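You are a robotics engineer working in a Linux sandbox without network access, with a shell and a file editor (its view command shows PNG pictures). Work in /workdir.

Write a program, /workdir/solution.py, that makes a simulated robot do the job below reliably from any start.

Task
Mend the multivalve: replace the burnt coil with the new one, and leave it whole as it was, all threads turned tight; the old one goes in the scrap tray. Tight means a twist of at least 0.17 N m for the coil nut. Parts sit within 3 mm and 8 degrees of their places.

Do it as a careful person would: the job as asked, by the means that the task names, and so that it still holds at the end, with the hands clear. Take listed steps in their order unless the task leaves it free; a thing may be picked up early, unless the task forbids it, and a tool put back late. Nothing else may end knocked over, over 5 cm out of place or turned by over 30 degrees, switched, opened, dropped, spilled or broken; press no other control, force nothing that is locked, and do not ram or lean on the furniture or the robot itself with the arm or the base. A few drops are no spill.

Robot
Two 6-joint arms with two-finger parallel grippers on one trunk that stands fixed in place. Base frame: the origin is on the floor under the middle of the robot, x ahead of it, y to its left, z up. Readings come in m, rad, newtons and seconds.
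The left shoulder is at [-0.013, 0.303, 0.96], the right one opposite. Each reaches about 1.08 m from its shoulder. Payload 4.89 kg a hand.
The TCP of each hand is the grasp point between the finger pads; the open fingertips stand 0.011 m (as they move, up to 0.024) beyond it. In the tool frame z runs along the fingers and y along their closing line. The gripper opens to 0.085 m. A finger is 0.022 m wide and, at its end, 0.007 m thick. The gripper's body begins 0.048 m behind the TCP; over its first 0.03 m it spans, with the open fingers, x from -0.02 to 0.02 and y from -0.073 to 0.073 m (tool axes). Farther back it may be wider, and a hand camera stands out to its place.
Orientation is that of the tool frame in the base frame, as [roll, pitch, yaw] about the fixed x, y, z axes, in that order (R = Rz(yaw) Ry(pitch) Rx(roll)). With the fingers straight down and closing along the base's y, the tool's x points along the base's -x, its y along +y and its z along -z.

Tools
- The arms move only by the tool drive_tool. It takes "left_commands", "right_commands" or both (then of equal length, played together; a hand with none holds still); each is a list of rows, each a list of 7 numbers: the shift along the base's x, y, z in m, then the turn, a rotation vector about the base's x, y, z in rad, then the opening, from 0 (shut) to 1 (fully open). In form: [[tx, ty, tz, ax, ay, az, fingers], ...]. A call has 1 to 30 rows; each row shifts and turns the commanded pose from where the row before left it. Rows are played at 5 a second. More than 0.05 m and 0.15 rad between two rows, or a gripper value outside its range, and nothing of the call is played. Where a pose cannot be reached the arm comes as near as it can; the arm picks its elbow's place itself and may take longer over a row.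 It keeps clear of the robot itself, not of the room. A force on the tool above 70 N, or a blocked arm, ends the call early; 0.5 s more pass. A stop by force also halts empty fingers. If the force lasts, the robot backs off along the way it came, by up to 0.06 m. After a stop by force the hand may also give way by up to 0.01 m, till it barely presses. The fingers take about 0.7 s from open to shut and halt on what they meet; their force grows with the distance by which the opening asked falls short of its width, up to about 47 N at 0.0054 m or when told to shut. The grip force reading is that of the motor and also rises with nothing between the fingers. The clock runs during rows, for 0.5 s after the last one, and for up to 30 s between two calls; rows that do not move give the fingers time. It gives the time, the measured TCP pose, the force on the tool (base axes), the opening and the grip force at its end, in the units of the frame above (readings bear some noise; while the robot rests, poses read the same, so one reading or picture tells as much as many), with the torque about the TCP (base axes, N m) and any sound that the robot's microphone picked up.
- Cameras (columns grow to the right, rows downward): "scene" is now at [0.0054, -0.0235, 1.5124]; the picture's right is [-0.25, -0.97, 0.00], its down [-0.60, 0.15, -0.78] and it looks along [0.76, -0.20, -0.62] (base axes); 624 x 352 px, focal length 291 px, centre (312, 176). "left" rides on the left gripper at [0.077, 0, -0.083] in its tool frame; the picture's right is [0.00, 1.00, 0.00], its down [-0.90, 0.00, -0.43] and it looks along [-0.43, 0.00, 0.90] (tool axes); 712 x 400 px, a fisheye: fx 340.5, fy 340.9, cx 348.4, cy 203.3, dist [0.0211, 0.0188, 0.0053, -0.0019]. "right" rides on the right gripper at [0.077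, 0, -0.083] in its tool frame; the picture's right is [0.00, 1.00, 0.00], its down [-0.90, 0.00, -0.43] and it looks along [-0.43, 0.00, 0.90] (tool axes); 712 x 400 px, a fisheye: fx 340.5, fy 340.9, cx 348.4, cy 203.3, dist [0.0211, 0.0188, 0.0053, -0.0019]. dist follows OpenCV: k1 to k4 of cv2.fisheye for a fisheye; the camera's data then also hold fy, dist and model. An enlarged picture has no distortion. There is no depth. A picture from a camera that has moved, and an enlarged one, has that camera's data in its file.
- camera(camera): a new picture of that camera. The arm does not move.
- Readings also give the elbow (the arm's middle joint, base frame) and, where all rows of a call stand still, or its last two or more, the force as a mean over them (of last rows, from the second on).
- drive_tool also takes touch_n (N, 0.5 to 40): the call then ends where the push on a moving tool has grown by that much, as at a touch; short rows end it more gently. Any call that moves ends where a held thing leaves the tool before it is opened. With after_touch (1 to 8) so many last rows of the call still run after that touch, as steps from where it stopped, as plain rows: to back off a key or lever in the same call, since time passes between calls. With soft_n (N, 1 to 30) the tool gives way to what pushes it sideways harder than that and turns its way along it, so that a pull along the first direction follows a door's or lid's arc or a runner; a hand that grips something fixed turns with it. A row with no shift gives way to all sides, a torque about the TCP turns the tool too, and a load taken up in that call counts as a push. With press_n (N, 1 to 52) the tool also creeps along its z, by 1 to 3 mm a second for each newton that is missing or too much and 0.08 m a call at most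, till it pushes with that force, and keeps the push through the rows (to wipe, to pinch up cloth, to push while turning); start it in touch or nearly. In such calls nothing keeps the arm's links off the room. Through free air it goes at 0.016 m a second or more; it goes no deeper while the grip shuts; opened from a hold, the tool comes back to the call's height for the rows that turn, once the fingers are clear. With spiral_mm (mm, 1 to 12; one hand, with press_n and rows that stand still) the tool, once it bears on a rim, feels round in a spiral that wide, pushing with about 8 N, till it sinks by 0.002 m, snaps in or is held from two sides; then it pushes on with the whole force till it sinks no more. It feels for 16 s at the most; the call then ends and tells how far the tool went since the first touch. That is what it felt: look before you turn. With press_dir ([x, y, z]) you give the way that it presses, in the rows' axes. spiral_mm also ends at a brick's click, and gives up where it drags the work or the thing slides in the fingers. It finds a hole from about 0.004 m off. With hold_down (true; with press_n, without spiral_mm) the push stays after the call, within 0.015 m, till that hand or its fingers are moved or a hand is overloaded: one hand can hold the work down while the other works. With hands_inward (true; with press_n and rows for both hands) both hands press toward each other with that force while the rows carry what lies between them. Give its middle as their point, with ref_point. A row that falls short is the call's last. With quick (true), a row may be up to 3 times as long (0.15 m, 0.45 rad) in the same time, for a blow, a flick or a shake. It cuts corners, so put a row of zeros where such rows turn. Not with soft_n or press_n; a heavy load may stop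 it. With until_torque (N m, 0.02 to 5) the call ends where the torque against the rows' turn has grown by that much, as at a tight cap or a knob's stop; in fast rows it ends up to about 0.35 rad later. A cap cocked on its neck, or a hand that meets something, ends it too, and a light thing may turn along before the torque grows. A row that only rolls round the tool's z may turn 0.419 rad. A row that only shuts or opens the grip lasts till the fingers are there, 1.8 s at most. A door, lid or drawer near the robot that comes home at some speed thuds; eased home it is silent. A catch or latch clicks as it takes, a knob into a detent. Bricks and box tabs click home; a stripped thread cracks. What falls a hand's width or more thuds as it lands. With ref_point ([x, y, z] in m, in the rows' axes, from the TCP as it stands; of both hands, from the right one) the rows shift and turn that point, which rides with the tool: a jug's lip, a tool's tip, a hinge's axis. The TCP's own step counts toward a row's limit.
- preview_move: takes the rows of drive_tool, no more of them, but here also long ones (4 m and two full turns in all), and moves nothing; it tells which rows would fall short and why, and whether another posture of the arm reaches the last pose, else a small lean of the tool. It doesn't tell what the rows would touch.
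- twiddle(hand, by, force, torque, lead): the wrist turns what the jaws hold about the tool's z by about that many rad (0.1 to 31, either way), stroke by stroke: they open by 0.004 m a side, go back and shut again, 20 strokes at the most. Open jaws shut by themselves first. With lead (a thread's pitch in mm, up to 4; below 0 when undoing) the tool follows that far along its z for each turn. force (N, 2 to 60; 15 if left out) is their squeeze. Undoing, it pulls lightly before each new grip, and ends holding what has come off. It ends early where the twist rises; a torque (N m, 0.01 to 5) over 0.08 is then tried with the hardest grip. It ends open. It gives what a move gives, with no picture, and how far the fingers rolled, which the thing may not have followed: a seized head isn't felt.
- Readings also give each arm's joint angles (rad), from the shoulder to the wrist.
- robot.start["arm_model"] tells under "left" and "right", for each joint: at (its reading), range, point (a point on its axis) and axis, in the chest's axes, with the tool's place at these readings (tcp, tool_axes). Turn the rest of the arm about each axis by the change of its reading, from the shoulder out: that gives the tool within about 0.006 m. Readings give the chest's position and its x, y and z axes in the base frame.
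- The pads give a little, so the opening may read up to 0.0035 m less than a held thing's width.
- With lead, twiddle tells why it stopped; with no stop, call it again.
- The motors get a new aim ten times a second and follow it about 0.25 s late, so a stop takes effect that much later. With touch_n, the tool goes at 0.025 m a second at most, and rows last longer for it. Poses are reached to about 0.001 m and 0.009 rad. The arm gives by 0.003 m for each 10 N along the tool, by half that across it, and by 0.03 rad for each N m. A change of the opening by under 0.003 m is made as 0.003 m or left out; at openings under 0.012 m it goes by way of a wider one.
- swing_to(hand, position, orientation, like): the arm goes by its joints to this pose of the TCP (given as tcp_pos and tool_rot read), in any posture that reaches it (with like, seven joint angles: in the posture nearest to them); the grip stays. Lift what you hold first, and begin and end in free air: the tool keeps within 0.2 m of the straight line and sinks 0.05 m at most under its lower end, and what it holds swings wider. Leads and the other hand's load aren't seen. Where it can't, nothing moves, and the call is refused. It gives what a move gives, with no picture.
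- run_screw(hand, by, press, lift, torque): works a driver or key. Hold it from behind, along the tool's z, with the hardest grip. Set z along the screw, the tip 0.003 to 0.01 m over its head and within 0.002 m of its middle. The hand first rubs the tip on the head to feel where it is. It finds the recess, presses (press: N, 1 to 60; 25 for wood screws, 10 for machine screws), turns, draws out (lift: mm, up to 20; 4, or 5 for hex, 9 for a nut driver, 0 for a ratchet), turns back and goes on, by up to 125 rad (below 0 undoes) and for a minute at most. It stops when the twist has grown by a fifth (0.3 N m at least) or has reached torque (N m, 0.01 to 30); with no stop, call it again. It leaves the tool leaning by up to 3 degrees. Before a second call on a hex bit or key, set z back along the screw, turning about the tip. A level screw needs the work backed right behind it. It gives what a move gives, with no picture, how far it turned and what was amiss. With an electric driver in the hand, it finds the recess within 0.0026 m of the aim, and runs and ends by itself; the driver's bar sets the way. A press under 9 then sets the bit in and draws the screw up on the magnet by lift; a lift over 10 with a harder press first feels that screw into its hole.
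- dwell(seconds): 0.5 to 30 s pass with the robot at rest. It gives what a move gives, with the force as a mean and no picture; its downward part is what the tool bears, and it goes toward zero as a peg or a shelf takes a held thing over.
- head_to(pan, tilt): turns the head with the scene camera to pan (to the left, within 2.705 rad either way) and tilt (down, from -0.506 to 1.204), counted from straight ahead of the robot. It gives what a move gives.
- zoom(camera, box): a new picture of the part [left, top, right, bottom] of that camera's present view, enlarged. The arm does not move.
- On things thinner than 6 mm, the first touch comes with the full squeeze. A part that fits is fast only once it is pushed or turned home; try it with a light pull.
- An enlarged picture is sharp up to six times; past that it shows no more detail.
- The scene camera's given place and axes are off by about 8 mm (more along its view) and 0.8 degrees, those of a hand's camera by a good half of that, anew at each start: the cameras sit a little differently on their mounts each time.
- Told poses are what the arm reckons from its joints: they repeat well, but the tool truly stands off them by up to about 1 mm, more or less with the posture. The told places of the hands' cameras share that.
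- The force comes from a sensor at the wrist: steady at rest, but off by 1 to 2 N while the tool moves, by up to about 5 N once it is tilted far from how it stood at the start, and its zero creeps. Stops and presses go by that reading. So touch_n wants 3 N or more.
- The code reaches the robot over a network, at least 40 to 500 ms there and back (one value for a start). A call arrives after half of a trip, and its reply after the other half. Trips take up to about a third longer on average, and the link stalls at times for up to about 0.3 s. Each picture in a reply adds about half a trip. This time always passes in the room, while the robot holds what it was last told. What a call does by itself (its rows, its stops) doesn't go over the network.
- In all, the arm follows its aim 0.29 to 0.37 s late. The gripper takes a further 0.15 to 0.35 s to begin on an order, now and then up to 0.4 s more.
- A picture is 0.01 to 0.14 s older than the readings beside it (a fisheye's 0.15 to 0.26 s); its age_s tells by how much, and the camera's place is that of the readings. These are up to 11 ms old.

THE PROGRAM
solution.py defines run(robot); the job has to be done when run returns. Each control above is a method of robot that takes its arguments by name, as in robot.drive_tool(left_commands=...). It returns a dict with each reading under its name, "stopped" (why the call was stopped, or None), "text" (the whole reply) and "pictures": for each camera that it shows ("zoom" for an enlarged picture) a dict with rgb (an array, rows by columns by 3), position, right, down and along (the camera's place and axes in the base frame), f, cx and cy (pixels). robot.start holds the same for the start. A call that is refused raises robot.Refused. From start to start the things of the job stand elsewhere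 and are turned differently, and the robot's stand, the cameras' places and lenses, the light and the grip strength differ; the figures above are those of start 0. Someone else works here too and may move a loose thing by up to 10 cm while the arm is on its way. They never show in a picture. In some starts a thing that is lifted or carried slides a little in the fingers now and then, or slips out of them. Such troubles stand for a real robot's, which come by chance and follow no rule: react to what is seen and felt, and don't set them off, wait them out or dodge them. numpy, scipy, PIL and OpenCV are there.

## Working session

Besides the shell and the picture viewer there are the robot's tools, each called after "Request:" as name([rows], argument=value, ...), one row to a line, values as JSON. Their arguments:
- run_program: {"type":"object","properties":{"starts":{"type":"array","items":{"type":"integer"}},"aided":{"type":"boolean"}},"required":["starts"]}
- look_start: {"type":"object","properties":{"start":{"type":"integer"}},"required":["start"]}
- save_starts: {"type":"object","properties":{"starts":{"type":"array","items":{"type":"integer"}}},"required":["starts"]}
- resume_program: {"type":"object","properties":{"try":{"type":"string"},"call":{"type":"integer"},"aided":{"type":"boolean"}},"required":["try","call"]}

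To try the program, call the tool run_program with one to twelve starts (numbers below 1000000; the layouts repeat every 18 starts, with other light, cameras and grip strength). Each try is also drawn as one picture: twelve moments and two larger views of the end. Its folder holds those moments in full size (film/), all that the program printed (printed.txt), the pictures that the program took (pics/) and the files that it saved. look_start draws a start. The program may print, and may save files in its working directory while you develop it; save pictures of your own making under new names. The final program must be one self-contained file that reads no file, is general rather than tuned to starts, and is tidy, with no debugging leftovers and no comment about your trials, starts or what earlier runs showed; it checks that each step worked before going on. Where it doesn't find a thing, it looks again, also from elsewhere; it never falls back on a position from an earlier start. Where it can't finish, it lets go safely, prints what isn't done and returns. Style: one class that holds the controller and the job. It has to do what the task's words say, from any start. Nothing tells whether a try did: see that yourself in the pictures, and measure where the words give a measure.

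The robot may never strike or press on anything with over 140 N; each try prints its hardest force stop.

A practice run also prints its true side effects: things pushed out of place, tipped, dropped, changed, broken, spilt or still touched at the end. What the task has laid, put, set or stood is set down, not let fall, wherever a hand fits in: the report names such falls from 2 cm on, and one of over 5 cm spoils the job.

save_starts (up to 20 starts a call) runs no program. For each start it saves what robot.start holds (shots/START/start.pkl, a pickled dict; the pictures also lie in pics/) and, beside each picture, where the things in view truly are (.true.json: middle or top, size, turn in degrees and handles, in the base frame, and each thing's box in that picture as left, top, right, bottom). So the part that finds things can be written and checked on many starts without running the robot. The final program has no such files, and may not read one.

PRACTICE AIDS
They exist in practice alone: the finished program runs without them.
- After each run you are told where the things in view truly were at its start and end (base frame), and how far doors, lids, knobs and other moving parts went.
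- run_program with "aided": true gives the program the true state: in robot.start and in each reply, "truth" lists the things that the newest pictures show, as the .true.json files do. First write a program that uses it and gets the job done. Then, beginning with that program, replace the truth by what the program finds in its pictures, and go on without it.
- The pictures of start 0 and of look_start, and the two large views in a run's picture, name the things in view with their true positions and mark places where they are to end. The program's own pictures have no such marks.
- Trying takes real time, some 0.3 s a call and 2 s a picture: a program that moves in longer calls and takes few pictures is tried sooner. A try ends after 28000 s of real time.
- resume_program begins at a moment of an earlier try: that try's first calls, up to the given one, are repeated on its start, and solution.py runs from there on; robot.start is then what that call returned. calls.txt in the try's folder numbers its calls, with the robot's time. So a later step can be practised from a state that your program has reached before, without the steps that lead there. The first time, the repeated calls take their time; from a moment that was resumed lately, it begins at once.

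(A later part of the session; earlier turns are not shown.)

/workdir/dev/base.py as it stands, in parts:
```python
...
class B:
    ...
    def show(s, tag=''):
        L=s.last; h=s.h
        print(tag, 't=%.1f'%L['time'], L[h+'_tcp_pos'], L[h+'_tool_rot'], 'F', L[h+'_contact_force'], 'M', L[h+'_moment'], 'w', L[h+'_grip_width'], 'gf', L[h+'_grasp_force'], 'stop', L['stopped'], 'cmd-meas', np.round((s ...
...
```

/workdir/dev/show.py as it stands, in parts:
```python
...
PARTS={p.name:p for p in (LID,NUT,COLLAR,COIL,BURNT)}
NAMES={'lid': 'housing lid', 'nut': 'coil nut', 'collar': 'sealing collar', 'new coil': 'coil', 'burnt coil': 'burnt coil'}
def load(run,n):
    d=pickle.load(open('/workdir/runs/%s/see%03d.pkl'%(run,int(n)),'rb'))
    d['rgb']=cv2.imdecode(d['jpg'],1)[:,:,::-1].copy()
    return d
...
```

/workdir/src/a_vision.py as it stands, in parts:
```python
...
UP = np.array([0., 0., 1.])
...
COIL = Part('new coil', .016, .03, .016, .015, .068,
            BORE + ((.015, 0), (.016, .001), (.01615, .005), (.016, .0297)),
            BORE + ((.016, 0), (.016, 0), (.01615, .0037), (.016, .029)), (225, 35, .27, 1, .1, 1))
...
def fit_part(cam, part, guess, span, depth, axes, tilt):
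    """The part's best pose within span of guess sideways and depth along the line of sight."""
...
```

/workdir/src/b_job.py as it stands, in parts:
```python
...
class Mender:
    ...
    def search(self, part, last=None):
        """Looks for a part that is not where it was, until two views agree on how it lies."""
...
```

```bash
cd /workdir && awk '/^FIT new coil/{f=1} f' runs/022_start15/log.txt | head -130 | cut -c1-190; grep -n MOVED runs/022_start15/log.txt
```

```text
FIT new coil t=580
PLAN_GRASP new coil t=580
  yaw-heading -0.98 lean 0.59
      582.4 n6 [0.0 0.0 105.0] at [787.9 430.0 1068.3] [0.201 0.002] F [0.4 0.8 -0.5] Mz 0.01 w 44.3 g 0 
      590.5 n34 [150.2 -358.5 -0.3] at [937.9 71.5 1068.3] [-1.224 0.586] F [1.2 -0.7 -1.5] Mz -0.01 w 44.3 g 0 
      601.4 n48 [28.1 -11.1 -233.4] at [966.8 61.5 832.7] [-1.225 0.586] F [1.3 -0.2 -1.3] Mz -0.02 w 44.3 g 0 {'touch_n': 8}
      602.5 n2 [-0.8 -1.1 2.2] at [966.3 60.4 834.7] [-1.232 0.595] F [0.6 -0.2 -1.5] Mz 0.01 w 44.3 g 0 
      604.1 n2 [0.0 0.0 0.0] at [966.3 60.5 834.7] [-1.232 0.595] F [0.5 -0.3 -1.1] Mz 0.03 w 48.2 g 0 
    see#61 new coil 0.57 [969.1 49.1 778.3] d [-0.5 -1.0 -0.2] ax [0.007 -0.001 1.000] ERR [0.1 0.1 -0.7] tilt 0 yaw 120.0 0.5s
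GRASP new coil t=604
      605.9 n2 [0.0 0.0 0.0] at [966.3 60.5 834.7] [-1.232 0.595] F [0.5 -0.4 -1.3] Mz 0.04 w 44.3 g 0 
      607.0 n2 [-0.8 -1.1 0.0] at [965.2 59.3 834.7] [-1.234 0.586] F [1.6 1.0 -1.4] Mz -0.10 w 44.3 g 0 
      609.6 n10 [0.3 0.1 -40.0] at [965.4 59.4 795.4] [-1.233 0.586] F [0.7 0.4 -0.6] Mz 0.01 w 44.3 g 0 {'touch_n': 5}
      610.7 n2 [0.1 0.0 -0.7] at [965.4 59.5 794.1] [-1.234 0.586] F [1.3 -0.4 -1.4] Mz -0.03 w 44.3 g 0 
      611.7 n2 [0.1 -0.1 0.6] at [965.2 59.4 794.7] [-1.232 0.595] F [1.1 0.3 -2.0] Mz -0.03 w 44.3 g 0 
      613.4 n2 [0.0 0.0 0.0] at [965.1 59.4 794.7] [-1.232 0.595] F [1.1 -0.1 -1.7] Mz -0.03 w 31.7 g 45 
      615.4 n7 [0.0 0.0 25.0] at [965.3 59.4 820.4] [-1.232 0.595] F [1.0 0.0 -3.0] Mz -0.03 w 31.7 g 44 
PARK new coil t=615
    see#62 new coil 0.42 [969.0 49.4 803.4] d [-0.1 0.4 -0.6] ax [0.011 0.002 1.000] ERR [-0.0 0.4 -1.6] tilt 0 yaw 120.0 0.5s
      619.1 n12 [-29.7 11.8 257.6] at [935.3 71.0 1077.6] [-1.232 0.595] F [0.3 0.0 -3.0] Mz 0.04 w 31.7 g 45 
      622.8 n15 [-59.5 4.2 0.4] at [876.1 75.5 1077.9] [-0.250 0.595] F [0.8 -1.0 -2.5] Mz 0.05 w 31.7 g 45 
      633.6 n48 [-0.3 -0.3 -239.9] at [876.5 75.4 837.2] [-0.250 0.595] F [0.4 -0.8 -2.6] Mz 0.07 w 31.7 g 45 {'touch_n': 8}
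      634.7 n2 [-0.7 -0.2 0.8] at [874.9 75.7 837.9] [-0.243 0.599] F [0.6 -0.9 -1.8] Mz 0.06 w 31.7 g 45 
      635.7 n2 [0.9 -0.5 0.1] at [876.6 75.1 838.9] [-0.250 0.595] F [-0.7 -1.4 -2.0] Mz 0.10 w 31.7 g 45 
    see#63 new coil 0.35 [890.1 71.7 821.6] d [3.2 -0.8 -0.2] ax [0.069 -0.001 0.998] ERR [3.1 -0.3 -1.4] tilt 1 yaw 176.0 0.5s
  !! park Retry('it has turned in the fingers')
  !! fit Retry('it has turned in the fingers')
FIT new coil t=636
    see#64 new coil 0.33 [889.9 71.7 821.6] d [-0.3 -0.0 -0.1] ax [0.071 -0.002 0.997] ERR [2.9 -0.3 -1.4] tilt 1 yaw 177.0 0.4s
PARK new coil t=636
    see#65 new coil 0.34 [890.2 71.6 821.5] d [0.3 -0.1 -0.1] ax [0.070 0.005 0.998] ERR [3.2 -0.4 -1.5] tilt 1 yaw 177.0 0.5s
      644.2 n30 [-0.7 -15.3 0.0] at [875.7 59.4 837.9] [-2.246 -0.913] F [0.3 0.2 -0.3] Mz -0.07 w 31.3 g 44 
      645.2 n2 [0.2 0.4 -0.7] at [875.7 59.5 838.0] [-2.246 -0.911] F [-0.1 0.2 0.0] Mz -0.10 w 31.3 g 44 
      646.3 n2 [0.2 0.3 -0.8] at [876.5 60.7 837.1] [-2.254 -0.904] F [-0.4 -0.2 -0.3] Mz -0.11 w 31.3 g 45 
    see#66 new coil 0.43 [886.4 73.4 825.2] d [-0.4 -0.1 3.4] ax [-0.622 -0.780 0.071] ERR [-0.6 0.4 -0.8] tilt 86 yaw 112.0 0.5s
  !! park Retry('it has turned in the fingers')
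  !! fit Retry('it has turned in the fingers')
FIT new coil t=646
    see#67 new coil 0.43 [886.4 73.3 825.1] d [0.0 -0.1 -0.1] ax [-0.621 -0.781 0.072] ERR [0.4 0.3 -0.9] tilt 86 yaw 112.0 0.4s
PARK new coil t=646
    see#68 new coil 0.44 [886.3 73.3 825.2] d [-0.1 0.0 0.0] ax [-0.623 -0.779 0.072] ERR [0.3 0.3 -0.8] tilt 86 yaw 112.0 0.4s
      649.0 n2 [0.0 0.0 15.7] at [875.6 60.6 852.7] [-2.254 -0.904] F [0.3 0.3 -1.0] Mz -0.08 w 31.3 g 45 
      655.7 n30 [0.2 15.0 0.1] at [876.0 75.2 852.5] [-0.249 0.595] F [0.6 -0.6 -1.5] Mz 0.03 w 31.3 g 45 
      656.9 n3 [-0.2 0.4 -14.7] at [876.4 75.2 838.5] [-0.249 0.595] F [0.2 0.0 -1.4] Mz 0.01 w 31.3 g 45 {'touch_n': 8}
      658.0 n2 [-0.6 0.4 -0.7] at [875.2 75.7 837.4] [-0.240 0.592] F [0.9 0.0 -1.3] Mz -0.02 w 31.3 g 45 
      659.0 n2 [0.6 -0.1 0.4] at [876.1 76.3 838.1] [-0.250 0.595] F [0.4 -0.1 -2.1] Mz -0.02 w 31.3 g 45 
    see#69 new coil 0.35 [889.5 73.0 820.8] d [3.1 -0.3 -0.4] ax [0.063 -0.004 0.998] ERR [2.5 -0.0 -1.2] tilt 0 yaw 173.0 0.4s
      660.8 n3 [-4.4 -0.1 -8.7] at [871.3 76.0 829.2] [-0.249 0.656] F [0.1 -0.2 -1.8] Mz 0.00 w 31.3 g 45 
LOWER  t=661
      662.7 n6 [0.0 0.0 -29.0] at [871.8 75.8 800.7] [-0.249 0.656] F [0.5 -0.8 -1.9] Mz 0.04 w 31.3 g 44 {'touch_n': 5}
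      STOP stopped in row 7 (left hand): the force on the too 
      665.7 n10 [-0.5 0.2 -13.5] at [871.9 75.6 795.1] [-0.249 0.656] F [-0.2 -0.2 -1.0] Mz 0.04 w 31.3 g 45 {'touch_n': 4}
  short 0.9
RELEASE  t=666
      667.1 n2 [0.0 0.0 0.0] at [871.9 75.6 795.1] [-0.249 0.656] F [0.1 -0.1 -1.2] Mz 0.04 w 43.6 g 0 
      669.2 n7 [0.0 0.0 40.0] at [871.8 75.4 835.2] [-0.249 0.656] F [0.0 -0.7 -1.0] Mz 0.04 w 43.6 g 0 
    see#70 new coil 0.56 [883.3 72.8 778.0] d [-3.1 0.6 -0.7] ax [0.005 0.004 1.000] ERR [-0.7 -0.2 -1.0] tilt 0 yaw 173.0 0.5s
PLAN_GRASP new coil t=669
  yaw-heading 0.00 lean 0.00
      672.3 n9 [11.5 -2.6 2.6] at [882.9 73.0 837.9] [-0.250 0.007] F [0.2 0.9 -1.1] Mz 0.01 w 43.6 g 0 
      673.7 n2 [0.0 0.0 0.0] at [882.8 72.9 837.8] [-0.250 0.007] F [0.5 0.7 -1.1] Mz 0.00 w 48.2 g 0 
    see#71 new coil 0.59 [883.2 72.8 777.7] d [-0.1 0.0 -0.3] ax [0.005 0.003 1.000] ERR [-0.8 -0.2 -1.3] tilt 0 yaw 173.0 0.5s
GRASP new coil t=674
      675.6 n2 [0.0 0.0 0.0] at [882.8 72.9 837.8] [-0.250 0.007] F [0.1 0.9 -1.2] Mz 0.01 w 44.3 g 0 
      678.4 n11 [0.4 -0.1 -40.3] at [882.5 73.0 797.0] [-0.250 0.007] F [0.9 0.2 -0.4] Mz 0.03 w 44.3 g 0 {'touch_n': 5}
      679.5 n2 [0.7 -0.2 0.5] at [883.7 72.4 797.0] [-0.250 -0.005] F [0.7 0.9 -0.9] Mz 0.05 w 44.3 g 0 
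      680.5 n2 [-0.5 0.4 0.5] at [883.3 73.5 798.3] [-0.250 -0.005] F [0.7 0.6 -0.5] Mz 0.03 w 44.3 g 0 
      682.1 n2 [0.0 0.0 0.0] at [883.1 73.0 798.1] [-0.250 -0.000] F [0.3 0.6 -0.6] Mz 0.02 w 31.3 g 45 
      STOP stopped in row 7 (left hand): the held thing left the tool; the commanded pose is now the measured one 
      686.7 n2 [0.0 0.0 0.0] at [883.2 72.9 823.0] [-0.250 -0.000] F [0.4 0.4 -0.3] Mz 0.02 w 42.8 g 0 
SEARCH new coil t=687
      688.9 n7 [-12.9 5.4 140.0] at [869.8 78.9 963.5] [-0.250 0.000] F [0.3 -0.2 -1.2] Mz 0.00 w 42.8 g 0 
      689.9 n2 [1.0 0.8 -0.5] at [870.7 79.1 963.2] [-0.250 0.000] F [0.4 -0.2 -1.2] Mz 0.02 w 42.8 g 0 
      691.0 n2 [0.1 0.6 -0.2] at [871.4 80.5 962.2] [-0.250 0.000] F [0.1 0.6 -1.1] Mz 0.03 w 42.8 g 0 
      692.0 n2 [-0.6 -0.8 0.8] at [870.9 79.5 963.3] [-0.250 -0.000] F [0.5 0.8 -1.0] Mz 0.02 w 42.8 g 0 
    wide#72
    see#73 new coil 0.58 [875.9 71.3 777.8] d [-3.3 -3.6 -0.2] ax [0.004 0.001 1.000] ERR [-0.1 -0.7 -1.2] tilt 0 yaw 162.0 0.5s
      697.7 n14 [0.5 3.9 0.0] at [870.7 83.5 963.8] [0.854 0.002] F [-0.1 0.3 -0.8] Mz 0.04 w 42.8 g 0 
      701.9 n18 [11.8 -4.7 -86.0] at [883.4 77.4 877.0] [0.852 0.002] F [0.8 0.8 -0.1] Mz 0.02 w 42.8 g 0 {'touch_n': 8}
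      703.0 n2 [-0.9 1.4 0.8] at [882.7 79.4 878.0] [0.852 0.002] F [0.9 0.5 -0.1] Mz 0.02 w 42.8 g 0 
      704.0 n2 [-0.2 -0.6 -0.2] at [882.5 79.3 876.9] [0.843 -0.005] F [0.7 -0.5 -0.9] Mz 0.04 w 42.8 g 0 
    see#74 new coil 0.57 [876.0 72.2 778.2] d [0.1 0.9 0.4] ax [-0.002 0.002 1.000] ERR [0.0 0.2 -0.8] tilt 0 yaw 162.0 0.5s
      704.0 n7 [0.0 0.0 25.0] at [882.5 79.3 876.9] [0.843 -0.005] F [0.7 -0.5 -0.9] Mz 0.04 w 42.8 g 0 
  !! fit Retry('the new coil slipped out of the fingers')
FIT new coil t=704
PLAN_GRASP new coil t=704
  yaw-heading 0.00 lean 0.00
      708.1 n14 [-6.5 -7.1 0.0] at [875.6 72.2 877.2] [-0.248 -0.000] F [0.6 0.4 -0.4] Mz 0.02 w 42.8 g 0 
      710.4 n8 [0.4 0.0 -39.2] at [876.6 72.4 838.8] [-0.246 -0.000] F [0.7 0.1 -1.6] Mz 0.04 w 42.8 g 0 {'touch_n': 8}
      711.4 n2 [-0.6 -0.2 -0.8] at [876.7 72.0 837.3] [-0.257 -0.003] F [0.2 1.0 -1.4] Mz 0.06 w 42.8 g 0 
      712.4 n2 [-0.7 0.2 0.7] at [875.5 71.7 838.7] [-0.247 0.002] F [1.3 0.3 -0.7] Mz 0.03 w 42.8 g 0 
      713.9 n2 [0.0 0.0 0.0] at [875.5 71.7 838.8] [-0.247 0.002] F [1.2 0.0 -0.4] Mz 0.03 w 47.9 g 0 
    see#75 new coil 0.59 [875.9 71.9 777.8] d [-0.1 -0.3 -0.4] ax [0.004 -0.001 1.000] ERR [-0.1 -0.1 -1.2] tilt 0 yaw 162.0 0.5s
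GRASP new coil t=714
      715.5 n2 [0.0 0.0 0.0] at [875.5 71.7 838.8] [-0.247 0.002] F [1.2 0.1 -0.6] Mz 0.03 w 43.9 g 0 
      718.4 n11 [0.4 0.2 -41.2] at [875.6 71.9 797.4] [-0.247 0.002] F [0.7 0.8 -0.9] Mz 0.05 w 43.9 g 0 {'touch_n': 5}
      719.8 n2 [0.0 0.0 0.0] at [875.6 71.8 797.5] [-0.247 0.002] F [0.9 0.4 -0.8] Mz 0.05 w 31.0 g 45 
      721.9 n7 [0.0 0.0 25.0] at [875.4 71.6 822.4] [-0.247 0.002] F [0.9 0.2 -2.2] Mz 0.02 w 31.0 g 45 
      STOP stopped in row 6 (left hand): the held thing left the tool; the commanded pose is now the measured one 
      726.3 n2 [0.0 0.0 0.0] at [875.5 71.5 933.4] [-0.247 0.002] F [0.7 0.0 -0.9] Mz 0.04 w 42.8 g 0 
SEARCH new coil t=726
      727.6 n3 [-5.5 2.4 29.6] at [869.3 73.9 963.4] [-0.247 0.002] F [1.0 -0.2 -1.3] Mz 0.00 w 42.8 g 0 
      728.7 n2 [-0.4 2.0 -0.4] at [870.0 76.2 962.1] [-0.247 0.002] F [1.2 0.6 -0.8] Mz 0.04 w 42.8 g 0 
      729.7 n2 [-1.1 -0.3 0.9] at [868.7 75.4 963.3] [-0.255 -0.004] F [0.6 -0.1 -0.9] Mz 0.03 w 42.8 g 0 
      730.8 n2 [0.2 0.5 -0.3] at [868.7 75.5 963.3] [-0.255 -0.004] F [0.6 0.1 -0.9] Mz 0.03 w 42.8 g 0 
    wide#76
    see#77 new coil 0.58 [863.9 69.5 776.5] d [-3.9 -3.9 -1.5] ax [-0.012 0.003 1.000] ERR [-0.1 -0.5 -2.5] tilt 0 yaw 167.0 0.6s
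      736.4 n14 [1.8 1.5 0.0] at [870.3 77.9 963.3] [0.842 0.002] F [1.0 0.1 -0.7] Mz 0.03 w 42.8 g 0 
      740.6 n18 [0.2 -0.9 -86.8] at [870.2 75.7 876.9] [0.842 0.002] F [1.0 0.5 -0.2] Mz 0.05 w 42.8 g 0 {'touch_n': 8}
      741.6 n2 [0.3 1.3 -0.4] at [870.7 77.2 876.5] [0.842 0.002] F [0.7 0.6 0.3] Mz 0.03 w 42.8 g 0 
    see#78 new coil 0.57 [863.7 70.6 777.6] d [-0.2 1.1 1.1] ax [-0.000 0.005 1.000] ERR [-0.3 0.6 -1.4] tilt 0 yaw 167.0 0.6s
      741.6 n6 [0.0 0.0 111.3] at [870.7 77.2 876.5] [0.842 0.002] F [0.7 0.6 0.3] Mz 0.03 w 42.8 g 0 
  !! fit Retry('the new coil slipped out of the fingers')
FIT new coil t=742
PLAN_GRASP new coil t=742
  yaw-heading 0.00 lean 0.00
      745.9 n14 [-7.0 -6.6 0.0] at [863.9 70.6 876.6] [-0.255 0.004] F [0.3 0.2 -0.7] Mz 0.01 w 42.8 g 0 
      748.2 n8 [-0.2 -0.0 -39.2] at [863.8 70.2 836.7] [-0.254 0.004] F [0.2 0.2 -0.3] Mz 0.05 w 42.8 g 0 {'touch_n': 8}
      749.2 n2 [-0.1 0.4 0.7] at [863.8 70.8 837.7] [-0.255 -0.003] F [0.0 0.4 -1.1] Mz 0.04 w 42.8 g 0 
      750.7 n2 [0.0 0.0 0.0] at [863.6 71.5 837.9] [-0.254 -0.003] F [0.4 -0.1 -1.0] Mz 0.02 w 47.9 g 0 
    see#79 new coil 0.58 [863.2 70.2 777.5] d [-0.5 -0.4 -0.1] ax [0.004 0.004 1.000] ERR [-0.8 0.2 -1.5] tilt 0 yaw 167.0 0.6s
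GRASP new coil t=751
      752.5 n2 [0.0 0.0 0.0] at [863.6 71.5 837.9] [-0.254 -0.003] F [-0.1 0.1 -0.9] Mz 0.03 w 43.9 g 0 
      753.5 n2 [-0.4 -1.3 0.0] at [862.8 70.3 837.6] [-0.264 0.002] F [0.5 0.7 -0.2] Mz 0.05 w 43.9 g 0 
      754.6 n2 [0.4 -0.1 0.3] at [863.3 69.2 838.0] [-0.253 -0.004] F [0.6 0.6 -0.6] Mz 0.03 w 43.9 g 0 
      757.4 n11 [-0.1 1.0 -40.7] at [863.7 70.3 797.5] [-0.255 -0.004] F [0.3 0.5 0.1] Mz 0.04 w 43.9 g 0 {'touch_n': 5}
      759.0 n2 [0.0 0.0 0.0] at [863.7 70.7 797.4] [-0.255 -0.004] F [0.7 0.5 0.2] Mz 0.03 w 30.2 g 45 
      761.1 n7 [0.0 0.0 25.0] at [863.4 70.4 822.4] [-0.255 -0.004] F [0.4 0.3 -2.1] Mz 0.01 w 30.2 g 45 
      STOP stopped in row 5 (left hand): the held thing left the tool; the commanded pose is now the measured one 
      765.2 n2 [0.0 0.0 0.0] at [864.0 70.7 925.9] [-0.255 -0.004] F [0.7 0.2 -1.6] Mz 0.02 w 42.5 g 0 
511:  MOVED sealing collar [0.81, 0.056, 0.769] -> [0.771, 0.03, 0.769] tilt 0
```

```bash
cd /workdir && cat > dev/t20.py <<'E'
import glob,re,collections,numpy as np
R=[]
for f in sorted(glob.glob('runs/0*/log.txt')):
    if f[5:8]<'014': continue
    L=open(f).read().split('\n'); cur=None
    for i,l in enumerate(L):
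        m=re.match(r'GRASP (.*) t=(\d+)',l)
        if m: cur=dict(run=f.split('/')[1],part=m[1],t=m[2],w=None,slip=None); R.append(cur)
        m=re.search(r' w ([\d.]+) g (\d+)',l)
        if cur and m and cur['w'] is None and int(m[2])>30: cur['w']=float(m[1]); cur['g']=int(m[2]); cur['i']=i
        if cur and 'left the tool' in l and 'STOP' in l: cur['slip']=l[19:27]+' call+%d'%(i-cur.get('i',i))
for p in ('lid','nut','collar','burnt coil','new coil'):
    w=[r['w'] for r in R if r['part']==p and r['w']]; print(p,len(w),np.percentile(w,[0,2,10,25,50,75,100]))
for r in R:
    if r['slip']: print(r)
E
python3 dev/t20.py; grep -n -A12 'GRASP nut t=4[12]' runs/019_start37/log.txt | cut -c1-170 | head -30
```

```text
lid 119 [29.1  29.2  29.48 29.6  29.9  30.   30.1 ]
nut 525 [11.9 23.  23.1 23.2 24.4 24.8 25. ]
collar 143 [ 9.1 27.5 27.9 28.4 28.8 28.8 28.9]
burnt coil 61 [30.1 31.1 31.2 31.4 31.6 31.9 32.1]
new coil 91 [30.   30.28 30.4  31.2  31.5  31.7  32.1 ]
{'run': '014_start10', 'part': 'burnt coil', 't': '274', 'w': 32.0, 'slip': 'in row 1 call+1', 'g': 39, 'i': 201}
{'run': '014_start14', 'part': 'nut', 't': '425', 'w': 24.5, 'slip': 'in row 5 call+2', 'g': 37, 'i': 335}
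{'run': '014_start17', 'part': 'lid', 't': '57', 'w': 29.3, 'slip': 'in row 5 call+2', 'g': 39, 'i': 49}
{'run': '018_start25', 'part': 'lid', 't': '53', 'w': 29.7, 'slip': 'in row 9 call+3', 'g': 36, 'i': 43}
{'run': '018_start28', 'part': 'nut', 't': '572', 'w': 24.8, 'slip': 'in row 6 call+2', 'g': 46, 'i': 334}
{'run': '019_start37', 'part': 'nut', 't': '414', 'w': 23.2, 'slip': 'in row 6 call+1', 'g': 40, 'i': 286}
{'run': '019_start37', 'part': 'nut', 't': '476', 'w': 23.2, 'slip': 'in row 7 call+1', 'g': 40, 'i': 315}
{'run': '021_start15', 'part': 'nut', 't': '208', 'w': 24.8, 'slip': 'in row 1 call+4', 'g': 45, 'i': 147}
{'run': '022_start15', 'part': 'new coil', 't': '674', 'w': 31.3, 'slip': 'in row 7 call+1', 'g': 45, 'i': 442}
{'run': '022_start15', 'part': 'new coil', 't': '714', 'w': 31.0, 'slip': 'in row 6 call+2', 'g': 45, 'i': 471}
{'run': '022_start15', 'part': 'new coil', 't': '751', 'w': 30.2, 'slip': 'in row 5 call+2', 'g': 45, 'i': 501}
{'run': '022_start15', 'part': 'new coil', 't': '864', 'w': 31.7, 'slip': 'in row 6 call+3', 'g': 45, 'i': 577}
281:GRASP nut t=414
282-      415.8 n2 [0.0 0.0 0.0] at [955.4 367.7 828.2] [0.093 -0.002] F [0.0 0.0 0.7] Mz 0.02 w 37.6 g 0 
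283-      416.9 n2 [0.4 -0.4 0.0] at [955.4 367.8 828.2] [0.093 0.000] F [0.2 -0.2 0.3] Mz 0.02 w 37.6 g 0 
284-      418.1 n2 [0.4 -0.5 0.0] at [956.6 367.1 828.3] [0.093 -0.000] F [-0.3 0.3 0.3] Mz 0.02 w 37.6 g 0 
285-      420.8 n10 [-0.8 0.2 -39.8] at [955.6 367.5 788.0] [0.093 0.000] F [0.0 0.2 0.5] Mz 0.02 w 37.6 g 0 {'touch_n': 5}
286-      422.0 n2 [0.2 -0.2 0.5] at [955.3 367.1 788.7] [0.093 0.005] F [-0.2 0.2 0.2] Mz 0.00 w 37.6 g 0 
287-      423.7 n2 [0.0 0.0 0.0] at [955.3 367.1 788.7] [0.093 0.005] F [0.2 0.3 0.4] Mz -0.01 w 23.2 g 40 
288-      STOP stopped in row 6 (left hand): the held thing left the tool; the commanded pose is now the measured one 
289-      428.4 n2 [0.0 0.0 0.0] at [955.6 366.9 812.9] [0.093 0.007] F [0.2 -0.4 0.0] Mz -0.01 w 34.7 g 0 
290-SEARCH nut t=428
291-      430.8 n8 [-16.0 0.9 149.7] at [939.7 367.9 962.9] [0.093 0.007] F [0.1 0.2 -0.1] Mz 0.00 w 34.7 g 0 
292-      432.0 n2 [-1.5 1.8 -0.3] at [938.2 369.4 963.0] [0.093 -0.002] F [0.4 -0.2 -0.4] Mz 0.00 w 34.7 g 0 
293-    wide#43
```

```bash
cd /workdir && sed -n 503,600p runs/022_start15/log.txt | grep -v ' n2 \[[-0-9. ]*\] at.* g 0' | cut -c1-170
```

```text
      761.1 n7 [0.0 0.0 25.0] at [863.4 70.4 822.4] [-0.255 -0.004] F [0.4 0.3 -2.1] Mz 0.01 w 30.2 g 45 
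      STOP stopped in row 5 (left hand): the held thing left the tool; the commanded pose is now the measured one 
SEARCH new coil t=765
      766.5 n3 [0.0 0.0 37.1] at [864.1 70.3 963.1] [-0.255 -0.004] F [0.3 0.8 0.1] Mz 0.04 w 42.5 g 0 
  MOVED sealing collar [0.81, 0.056, 0.769] -> [0.771, 0.03, 0.769] tilt 0
    wide#80
    see#81 new coil 0.00 [771.6 30.8 778.0] d [0.0 0.0 0.0] ax [0.000 0.000 1.000] ERR [-56.4 -32.2 -2.0] tilt 90 yaw 89.0 0.5s
    see#82 new coil 0.05 [1039.7 -199.2 772.0] d [16.1 -6.0 -6.0] ax [0.704 0.708 -0.048] ERR [211.7 -262.2 -8.0] tilt 90 yaw 89.0 0.5s
    see#83 new coil 0.47 [828.1 61.4 772.0] d [2.5 -1.4 -6.0] ax [1.000 -0.023 0.009] ERR [0.1 -1.6 -8.0] tilt 90 yaw 89.0 0.7s
      777.7 n15 [-30.7 -22.0 -0.0] at [830.2 51.5 982.4] [-1.379 0.000] F [0.3 0.6 -1.7] Mz 0.02 w 42.5 g 0 
    see#84 new coil 0.54 [826.1 54.4 750.7] d [-2.0 -7.0 -21.3] ax [1.000 -0.025 -0.007] ERR [-1.9 -8.6 -29.3] tilt 90 yaw 89.0 0.5s
      786.5 n34 [33.8 29.8 0.0] at [863.9 81.0 982.4] [1.338 0.005] F [0.1 -0.1 -0.1] Mz 0.03 w 42.5 g 0 
      788.0 n4 [2.0 -0.5 -19.4] at [865.9 81.0 962.5] [1.336 0.005] F [0.2 0.6 -0.5] Mz 0.03 w 42.5 g 0 {'touch_n': 8}
    wide#85
    see#86 new coil 0.17 [780.6 32.4 779.9] d [6.9 3.6 1.9] ax [-0.080 -0.384 0.920] ERR [-47.4 -30.6 -0.1] tilt 90 yaw 89.0 0.5s
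    see#87 new coil 0.06 [563.7 335.3 775.1] d [-7.9 18.5 -2.9] ax [-0.346 -0.454 0.821] ERR [-264.3 272.3 -4.9] tilt 90 yaw 89.0 0.6s
    see#88 new coil 0.46 [828.5 69.0 759.0] d [0.9 8.3 -19.0] ax [0.999 -0.026 -0.022] ERR [0.5 6.0 -21.0] tilt 90 yaw 89.0 0.8s
    see#89 new coil 0.43 [827.9 63.5 777.8] d [-11.7 2.7 -0.2] ax [-1.000 0.020 0.018] ERR [-0.1 0.5 -2.2] tilt 90 yaw 89.0 0.6s
      803.2 n33 [-34.1 -27.6 -0.0] at [830.2 54.0 985.4] [-1.371 0.002] F [1.1 0.1 -0.7] Mz 0.02 w 42.5 g 0 
    see#90 new coil 0.58 [826.4 63.0 780.1] d [-1.5 -0.5 2.4] ax [-1.000 0.020 0.010] ERR [-1.6 0.0 0.1] tilt 90 yaw 89.0 0.5s
      803.2 n6 [0.0 0.0 111.5] at [830.2 54.0 985.4] [-1.371 0.002] F [1.1 0.1 -0.7] Mz 0.02 w 42.5 g 0 
  !! fit Retry('the new coil slipped out of the fingers')
FIT new coil t=803
PLAN_GRASP new coil t=803
  yaw-heading 0.26 lean 0.59
      808.3 n19 [-14.8 9.2 0.0] at [815.6 62.8 985.5] [-0.024 0.588] F [0.0 -0.9 -1.0] Mz 0.06 w 42.5 g 0 
      815.0 n30 [-0.2 0.4 -148.9] at [815.5 63.0 835.8] [-0.024 0.588] F [0.1 0.0 0.3] Mz -0.02 w 42.5 g 0 {'touch_n': 8}
    see#91 new coil 0.58 [828.0 62.9 778.0] d [1.6 -0.2 -2.1] ax [-1.000 0.024 -0.004] ERR [0.0 -0.1 -2.0] tilt 90 yaw 89.0 0.7s
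GRASP new coil t=818
      823.4 n11 [0.5 -0.0 -42.2] at [816.6 63.4 795.0] [-0.024 0.588] F [0.1 -0.3 -0.6] Mz 0.01 w 44.3 g 0 {'touch_n': 5}
      826.9 n2 [0.0 0.0 0.0] at [817.5 62.8 794.7] [-0.014 0.597] F [0.3 -1.1 -1.2] Mz 0.07 w 32.0 g 45 
      828.9 n7 [0.0 0.0 25.0] at [817.5 63.2 819.4] [-0.014 0.597] F [0.2 -0.4 -1.7] Mz 0.01 w 32.0 g 45 
PARK new coil t=829
    see#92 new coil 0.53 [828.5 63.0 803.1] d [0.5 0.0 0.3] ax [-1.000 0.023 -0.003] ERR [0.5 0.0 -0.9] tilt 90 yaw 89.0 0.6s
      830.8 n2 [0.0 0.0 12.6] at [817.2 63.0 832.3] [-0.014 0.597] F [0.5 -1.0 -1.9] Mz 0.06 w 32.0 g 45 
      838.9 n34 [58.7 -3.1 -0.3] at [876.3 60.0 832.5] [-2.249 -0.976] F [-0.2 -0.2 0.9] Mz -0.10 w 32.0 g 45 
      839.9 n2 [-0.4 -0.1 -0.5] at [876.3 60.1 832.2] [-2.249 -0.983] F [-0.5 -0.7 0.1] Mz -0.08 w 32.0 g 44 
    see#93 new coil 0.57 [886.5 73.1 821.3] d [-0.1 0.3 -0.0] ax [0.004 -0.011 1.000] ERR [0.5 1.1 -1.7] tilt 1 yaw -3.0 0.5s
      841.6 n2 [-0.3 -0.4 -8.2] at [875.3 59.7 823.3] [-2.244 -0.970] F [0.2 -0.3 0.2] Mz -0.03 w 32.0 g 45 
      842.6 n2 [0.7 -0.0 0.7] at [876.3 60.1 824.0] [-2.250 -0.983] F [0.3 0.3 0.5] Mz -0.08 w 32.0 g 45 
LOWER  t=843
      844.5 n6 [0.0 0.0 -29.0] at [876.4 60.1 795.4] [-2.252 -0.983] F [0.2 -0.1 0.4] Mz -0.06 w 32.0 g 45 {'touch_n': 5}
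      STOP stopped in row 7 (left hand): the force on the too 
      847.6 n9 [-0.1 0.0 -13.4] at [876.5 59.8 788.7] [-2.250 -0.981] F [-0.6 0.1 1.4] Mz -0.14 w 32.0 g 45 {'touch_n': 4}
  short -0.3
RELEASE  t=848
      851.1 n7 [0.0 0.0 40.0] at [876.3 59.5 829.1] [-2.250 -0.981] F [-0.4 -0.4 0.5] Mz -0.12 w 43.9 g 0 
    see#94 new coil 0.55 [886.4 72.6 777.3] d [-0.3 -0.2 -0.5] ax [0.006 -0.010 1.000] ERR [-0.6 0.6 -1.7] tilt 0 yaw -3.0 0.5s
PLAN_GRASP new coil t=851
  yaw-heading 0.00 lean 0.00
      858.8 n27 [10.2 12.8 0.5] at [886.1 72.8 853.0] [-0.248 0.003] F [0.4 0.4 -0.3] Mz 0.02 w 43.9 g 0 
      860.3 n4 [0.3 -0.2 -15.9] at [886.1 72.5 836.1] [-0.250 0.002] F [0.7 0.7 0.1] Mz 0.04 w 43.9 g 0 {'touch_n': 8}
    see#95 new coil 0.59 [886.2 71.8 778.2] d [-0.2 -0.8 0.9] ax [0.004 0.003 1.000] ERR [-0.8 -0.2 -0.8] tilt 0 yaw -3.0 0.7s
GRASP new coil t=864
      868.9 n10 [-0.5 -0.0 -39.1] at [886.0 72.0 798.4] [-0.250 -0.002] F [0.4 0.7 0.1] Mz 0.05 w 43.9 g 0 {'touch_n': 5}
      870.3 n2 [0.0 0.0 0.0] at [886.1 72.1 798.5] [-0.250 -0.002] F [0.6 0.5 0.0] Mz 0.05 w 31.7 g 45 
      872.4 n7 [0.0 0.0 25.0] at [886.1 71.8 823.3] [-0.250 -0.002] F [0.4 0.7 -1.6] Mz 0.02 w 31.7 g 45 
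      874.2 n6 [-9.2 3.9 111.0] at [877.0 76.3 934.6] [-0.250 -0.002] F [0.2 0.2 -0.3] Mz 0.02 w 31.7 g 44 
      STOP stopped in row 6 (left hand): the held thing left the tool; the commanded pose is now the measured one ['heard: thud']
SEARCH new coil t=878
      879.9 n3 [0.0 0.0 29.6] at [840.3 169.9 962.8] [-0.140 -0.002] F [0.2 0.8 -0.5] Mz 0.02 w 43.6 g 0 
    wide#96
    see#97 new coil 0.13 [830.1 255.1 809.7] d [14.4 19.5 -36.3] ax [-0.229 -0.371 0.900] ERR [19.1 623.1 789.7] tilt 90 yaw -78.0 1.0s
    see#98 new coil 0.00 [776.5 39.5 778.0] d [0.0 0.0 0.0] ax [0.000 0.000 1.000] ERR [-34.5 407.5 758.0] tilt 90 yaw -78.0 0.6s
    see#99 new coil 0.09 [731.7 583.6 780.4] d [-0.8 14.1 2.4] ax [0.114 0.543 0.832] ERR [-79.3 951.6 760.4] tilt 90 yaw -78.0 0.5s
      891.0 n20 [-8.8 11.2 0.0] at [842.5 179.5 963.1] [1.449 0.000] F [0.8 0.8 -0.6] Mz 0.01 w 43.6 g 0 
    wide#100
    see#101 new coil 0.09 [829.8 220.2 861.2] d [14.1 -15.5 15.2] ax [0.091 -0.512 0.854] ERR [18.8 588.2 841.2] tilt 90 yaw -78.0 0.8s
    see#102 new coil 0.13 [441.8 590.3 774.6] d [1.3 20.8 -3.4] ax [-0.198 0.320 0.926] ERR [-369.2 958.3 754.6] tilt 90 yaw -78.0 0.5s
    see#103 new coil 0.08 [660.0 428.3 784.1] d [13.5 6.8 6.1] ax [-0.103 -0.647 0.755] ERR [-151.0 796.3 764.1] tilt 90 yaw -78.0 0.6s
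      896.6 n5 [0.0 0.0 99.9] at [841.0 179.5 1062.5] [1.458 0.000] F [1.0 0.4 -0.6] Mz 0.01 w 43.6 g 0 
      905.5 n38 [-2.2 -19.8 0.5] at [838.7 159.9 1063.1] [-1.747 -0.000] F [0.5 0.3 -1.3] Mz 0.02 w 43.6 g 0 
    wide#104
```

```bash
cd /workdir && python3 - <<'E'
import pickle,numpy as np,cv2
ims=[]
for r in ('022_start15','022_start13','022_start0'):
    M=pickle.load(open('runs/%s/map.pkl'%r,'rb')); h=M['heights']
    im=cv2.applyColorMap(np.uint8(h/.27*255),cv2.COLORMAP_TURBO); c=((M['places']['new coil'][1]-M['grid'][0,0])/.005).astype(int)
    cv2.circle(im,(int(c[1]),int(c[0])),3,(255,255,255),-1); ims.append(cv2.resize(im[::-1,::-1],None,fx=2.4,fy=2.4,interpolation=0))
cv2.imwrite('/tmp/a.png',np.hstack(ims))
E
```

```text
(no output)
```

View /tmp/a.png

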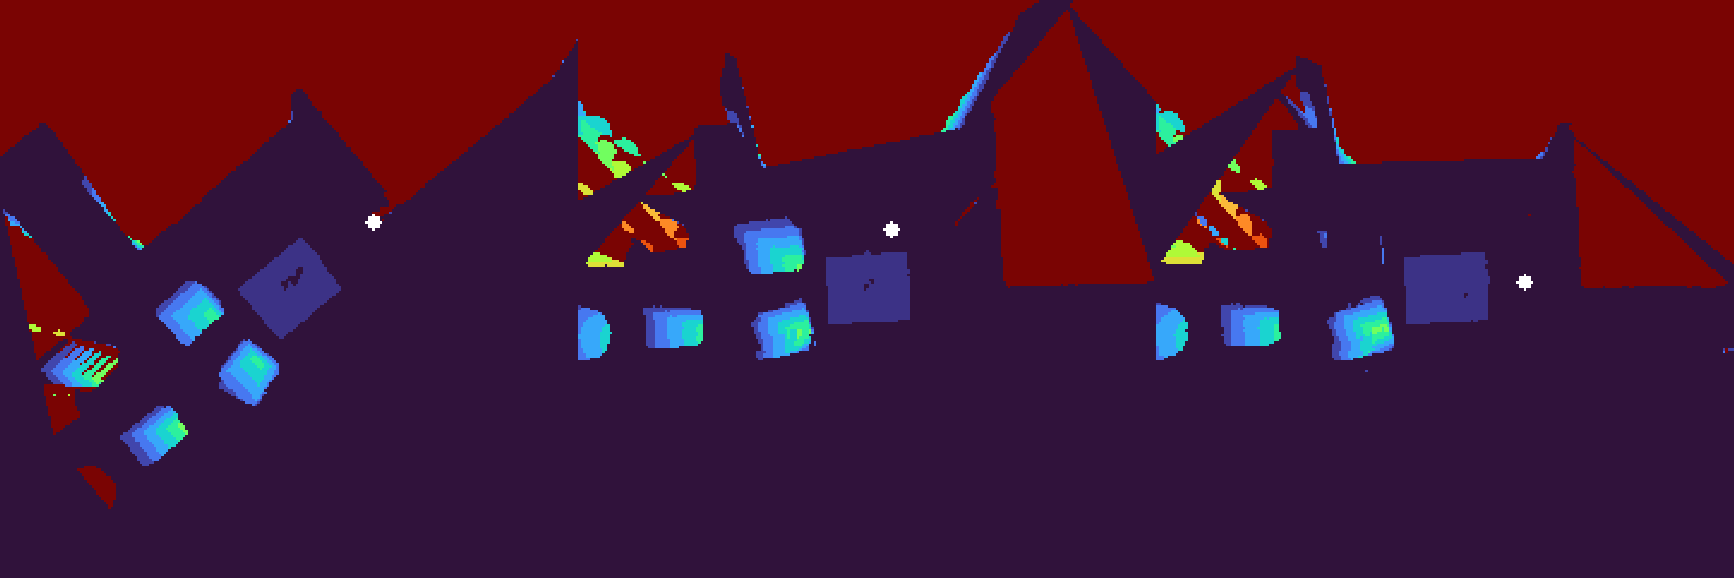

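```bash
cd /workdir && awk '/DROP/{f=1} /^PARK collar/{f=0} f' runs/022_start13/log.txt | grep -v '^      [0-9]' | grep -v 'see#.* 0\.[012]. \[' | cut -c1-150 | head -70
```

```text
  DROP nut at [-89.1 35.2 170.1] ['heard: thud']
SEARCH nut t=217
    wide#24
    see#27 nut 0.59 [729.1 -284.4 767.0] d [-2.6 0.4 9.8] ax [0.007 -0.006 1.000] ERR [0.1 -0.4 -1.0] tilt 0 yaw -44.0 0.5s
    see#28 nut 0.56 [728.6 -284.6 767.5] d [-0.5 -0.2 0.5] ax [0.026 0.008 1.000] ERR [-0.4 -0.6 -0.5] tilt 0 yaw -44.0 0.4s
  !! park Retry('the nut slipped out of the fingers')
PARK nut t=253
PLAN_GRASP nut t=253
  yaw-heading -0.39 lean 0.20
    see#29 nut 0.52 [729.0 -284.1 767.3] d [0.4 0.4 -0.2] ax [0.005 -0.002 1.000] ERR [-0.0 -0.1 -0.7] tilt 0 yaw -44.0 0.4s
GRASP nut t=267
  DROP nut at [-136.4 44.3 114.5] ['heard: thud']
SEARCH nut t=286
    wide#30
    see#33 nut 0.48 [718.8 -215.7 756.8] d [-2.2 0.2 -0.4] ax [-0.012 0.013 -1.000] ERR [-0.2 0.3 -1.2] tilt 180 yaw -61.0 0.5s
    see#34 nut 0.50 [718.3 -216.0 757.0] d [-0.6 -0.3 0.3] ax [0.002 0.006 -1.000] ERR [-0.7 0.0 -1.0] tilt 180 yaw -61.0 0.5s
  !! park Retry('the nut slipped out of the fingers')
PARK nut t=324
PLAN_GRASP nut t=324
  yaw-heading 0.79 lean 0.59
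    see#35 nut 0.45 [718.5 -215.8 757.3] d [0.2 0.2 0.3] ax [-0.007 0.002 -1.000] ERR [-0.5 0.2 -0.7] tilt 180 yaw -61.0 0.5s
GRASP nut t=338
      STOP stopped in row 10 (right hand): the force on the t 
  !! grasp Retry('the hand met something above the nut')
  !! park Retry('the hand met something above the nut')
PARK nut t=346
PLAN_GRASP nut t=346
  yaw-heading -2.36 lean -0.98
    see#36 nut 0.55 [718.3 -215.4 757.8] d [-0.2 0.4 0.5] ax [-0.029 0.013 -0.999] ERR [-0.7 0.6 -0.2] tilt 180 yaw -61.0 0.4s
GRASP nut t=363
      STOP stopped in row 10 (right hand): the force on the t 
  !! grasp Retry('the hand met something above the nut')
  !! park Retry('the hand met something above the nut')
PARK nut t=370
PLAN_GRASP nut t=370
  yaw-heading -1.57 lean -0.49
    see#37 nut 0.50 [718.1 -216.0 757.0] d [-0.2 -0.6 -0.9] ax [0.008 -0.064 -0.998] ERR [-0.9 0.0 -1.0] tilt 180 yaw -61.0 0.4s
GRASP nut t=382
  DROP nut at [-113.6 65.2 160.7] ['heard: thud']
SEARCH nut t=406
    wide#38
    see#41 nut 0.48 [712.8 -215.7 757.3] d [-2.8 -0.0 0.1] ax [-0.010 0.004 -1.000] ERR [-0.2 -0.7 -0.7] tilt 180 yaw -78.0 0.4s
    see#42 nut 0.48 [712.7 -216.3 757.1] d [-0.1 -0.7 -0.2] ax [0.002 -0.009 -1.000] ERR [-0.3 -1.3 -0.9] tilt 180 yaw -78.0 0.4s
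  !! park Retry('the nut slipped out of the fingers')
PARK nut t=446
PLAN_GRASP nut t=446
  yaw-heading 0.79 lean 0.59
    see#43 nut 0.47 [712.6 -215.7 757.5] d [-0.1 0.7 0.4] ax [-0.005 -0.005 -1.000] ERR [-0.4 -0.7 -0.5] tilt 180 yaw -78.0 0.5s
GRASP nut t=463
      STOP stopped in row 10 (right hand): the force on the t 
  !! grasp Retry('the hand met something above the nut')
  !! park Retry('the hand met something above the nut')
PARK nut t=470
PLAN_GRASP nut t=470
  yaw-heading -2.36 lean -0.98
    see#44 nut 0.56 [712.7 -215.3 757.7] d [0.1 0.4 0.2] ax [-0.008 0.001 -1.000]  0.4s
GRASP nut t=490
      STOP stopped in row 10 (right hand): the force on the t 
  !! grasp Retry('the hand met something above the nut')
  !! park Retry('the hand met something above the nut')
PARK nut t=500
PLAN_GRASP nut t=500
  yaw-heading -1.57 lean -0.49
    see#45 nut 0.50 [712.9 -215.8 757.1] d [0.2 -0.6 -0.6] ax [0.011 -0.064 -0.998] ERR [-0.1 -0.8 -0.9] tilt 180 yaw -78.0 0.3s
GRASP nut t=510
    see#46 nut 0.50 [665.0 -270.6 800.8] d [-0.0 0.3 0.4] ax [0.029 0.069 -0.997] ERR [0.0 0.4 -0.2] tilt 176 yaw -107.0 0.3s
LOWER  t=535
      STOP stopped in row 7 (right hand): the force on the to 
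  short 0.2
RELEASE  t=540
```

```bash
cd /workdir && python3 dev/show.py /tmp/b.png 3 600 022_start15:84,90,91 && cat > dev/t21.py <<'E'
import sys,glob; sys.path.insert(0,'dev')
from show import *
from multiprocessing import Pool
cv2.setNumThreads(1)
V={'old':(COIL.top,COIL.underside),
 'ring':(COIL.top[:-1]+((.01615,.026),)+COIL.top[-1:],COIL.underside[:-1]+((.01615,.025),)+COIL.underside[-1:])}
def job(f):
    run=f.split('/')[1]; n=f[-7:-4]; d=pickle.load(open(f,'rb'))
    if 'coil' not in d['part'] or not d.get('fit') or d['fit'][0]<.25: return
    t=d['truth'].get(NAMES[d['part']])
    if not t or np.linalg.norm(d['fit'][1]-t['centre'])>.04: return
    if t['tilt']<10 and hash(f)%5: return
    d=load(run,n); r=[]
    for top,under in V.values():
        p=fit_part(d,PARTS[d['part']]._replace(top=top,underside=under) ,d['guess'],d['span'],d['depth'],d['axes'],d['tilt'])
        r+=[p.score,1e3*np.linalg.norm(p.middle-t['centre']+.001*UP),np.degrees(np.arccos(p.axis[2]))-t['tilt']]
    return (run,n,d['part'],t['tilt']),r
import show
cm=show.colour_match
show.colour_match=lambda cam,part,pose:cm(cam,PARTS[part.name],pose)
fs=sorted(sum([glob.glob('runs/%s_*/see*.pkl'%g) for g in ('017','019','021','022')],[]))
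with Pool(2) as p: R=[r for r in p.map(job,fs) if r]
for name in ('new coil','burnt coil'):
  for k,f in (('up',lambda t:t<10),('other',lambda t:t>=10)):
    v=np.array([r for c,r in R if c[2]==name and f(c[3])])
    for i,n in enumerate(V): print(name,k,len(v),n,'score',np.percentile(v[:,3*i],[0,10,50]).round(2),'err',np.percentile(v[:,3*i+1],[50,75,90,100]).round(1),'tilt',np.percentile(abs(v[:,3*i+2]),[50,90,100]).round(1))
E
OMP_NUM_THREADS=1 OPENBLAS_NUM_THREADS=1 python3 dev/t21.py
```

```text
new coil up 33 old score [0.34 0.46 0.56] err [1.  1.3 2.  4.1] tilt [0.3 1.3 3.7]
new coil up 33 ring score [0.41 0.45 0.57] err [1.  1.2 1.4 2.1] tilt [0.3 0.5 2.3]
new coil other 42 old score [0.31 0.34 0.5 ] err [ 1.9  3.4  7.3 29.4] tilt [ 0.4  2.6 20.8]
new coil other 42 ring score [0.33 0.44 0.5 ] err [1.7 2.3 3.2 5.5] tilt [ 0.2  2.1 21.2]
burnt coil up 27 old score [0.41 0.43 0.49] err [0.8 1.3 1.9 2.4] tilt [0.3 0.5 0.8]
burnt coil up 27 ring score [0.36 0.42 0.49] err [1.  1.5 1.9 2.4] tilt [0.3 0.7 1.9]
burnt coil other 16 old score [0.34 0.39 0.46] err [1.5 2.2 3.4 3.5] tilt [0.1 0.8 1.9]
burnt coil other 16 ring score [0.38 0.43 0.47] err [1.7 2.3 3.2 3.5] tilt [0.1 0.3 1.2]
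```

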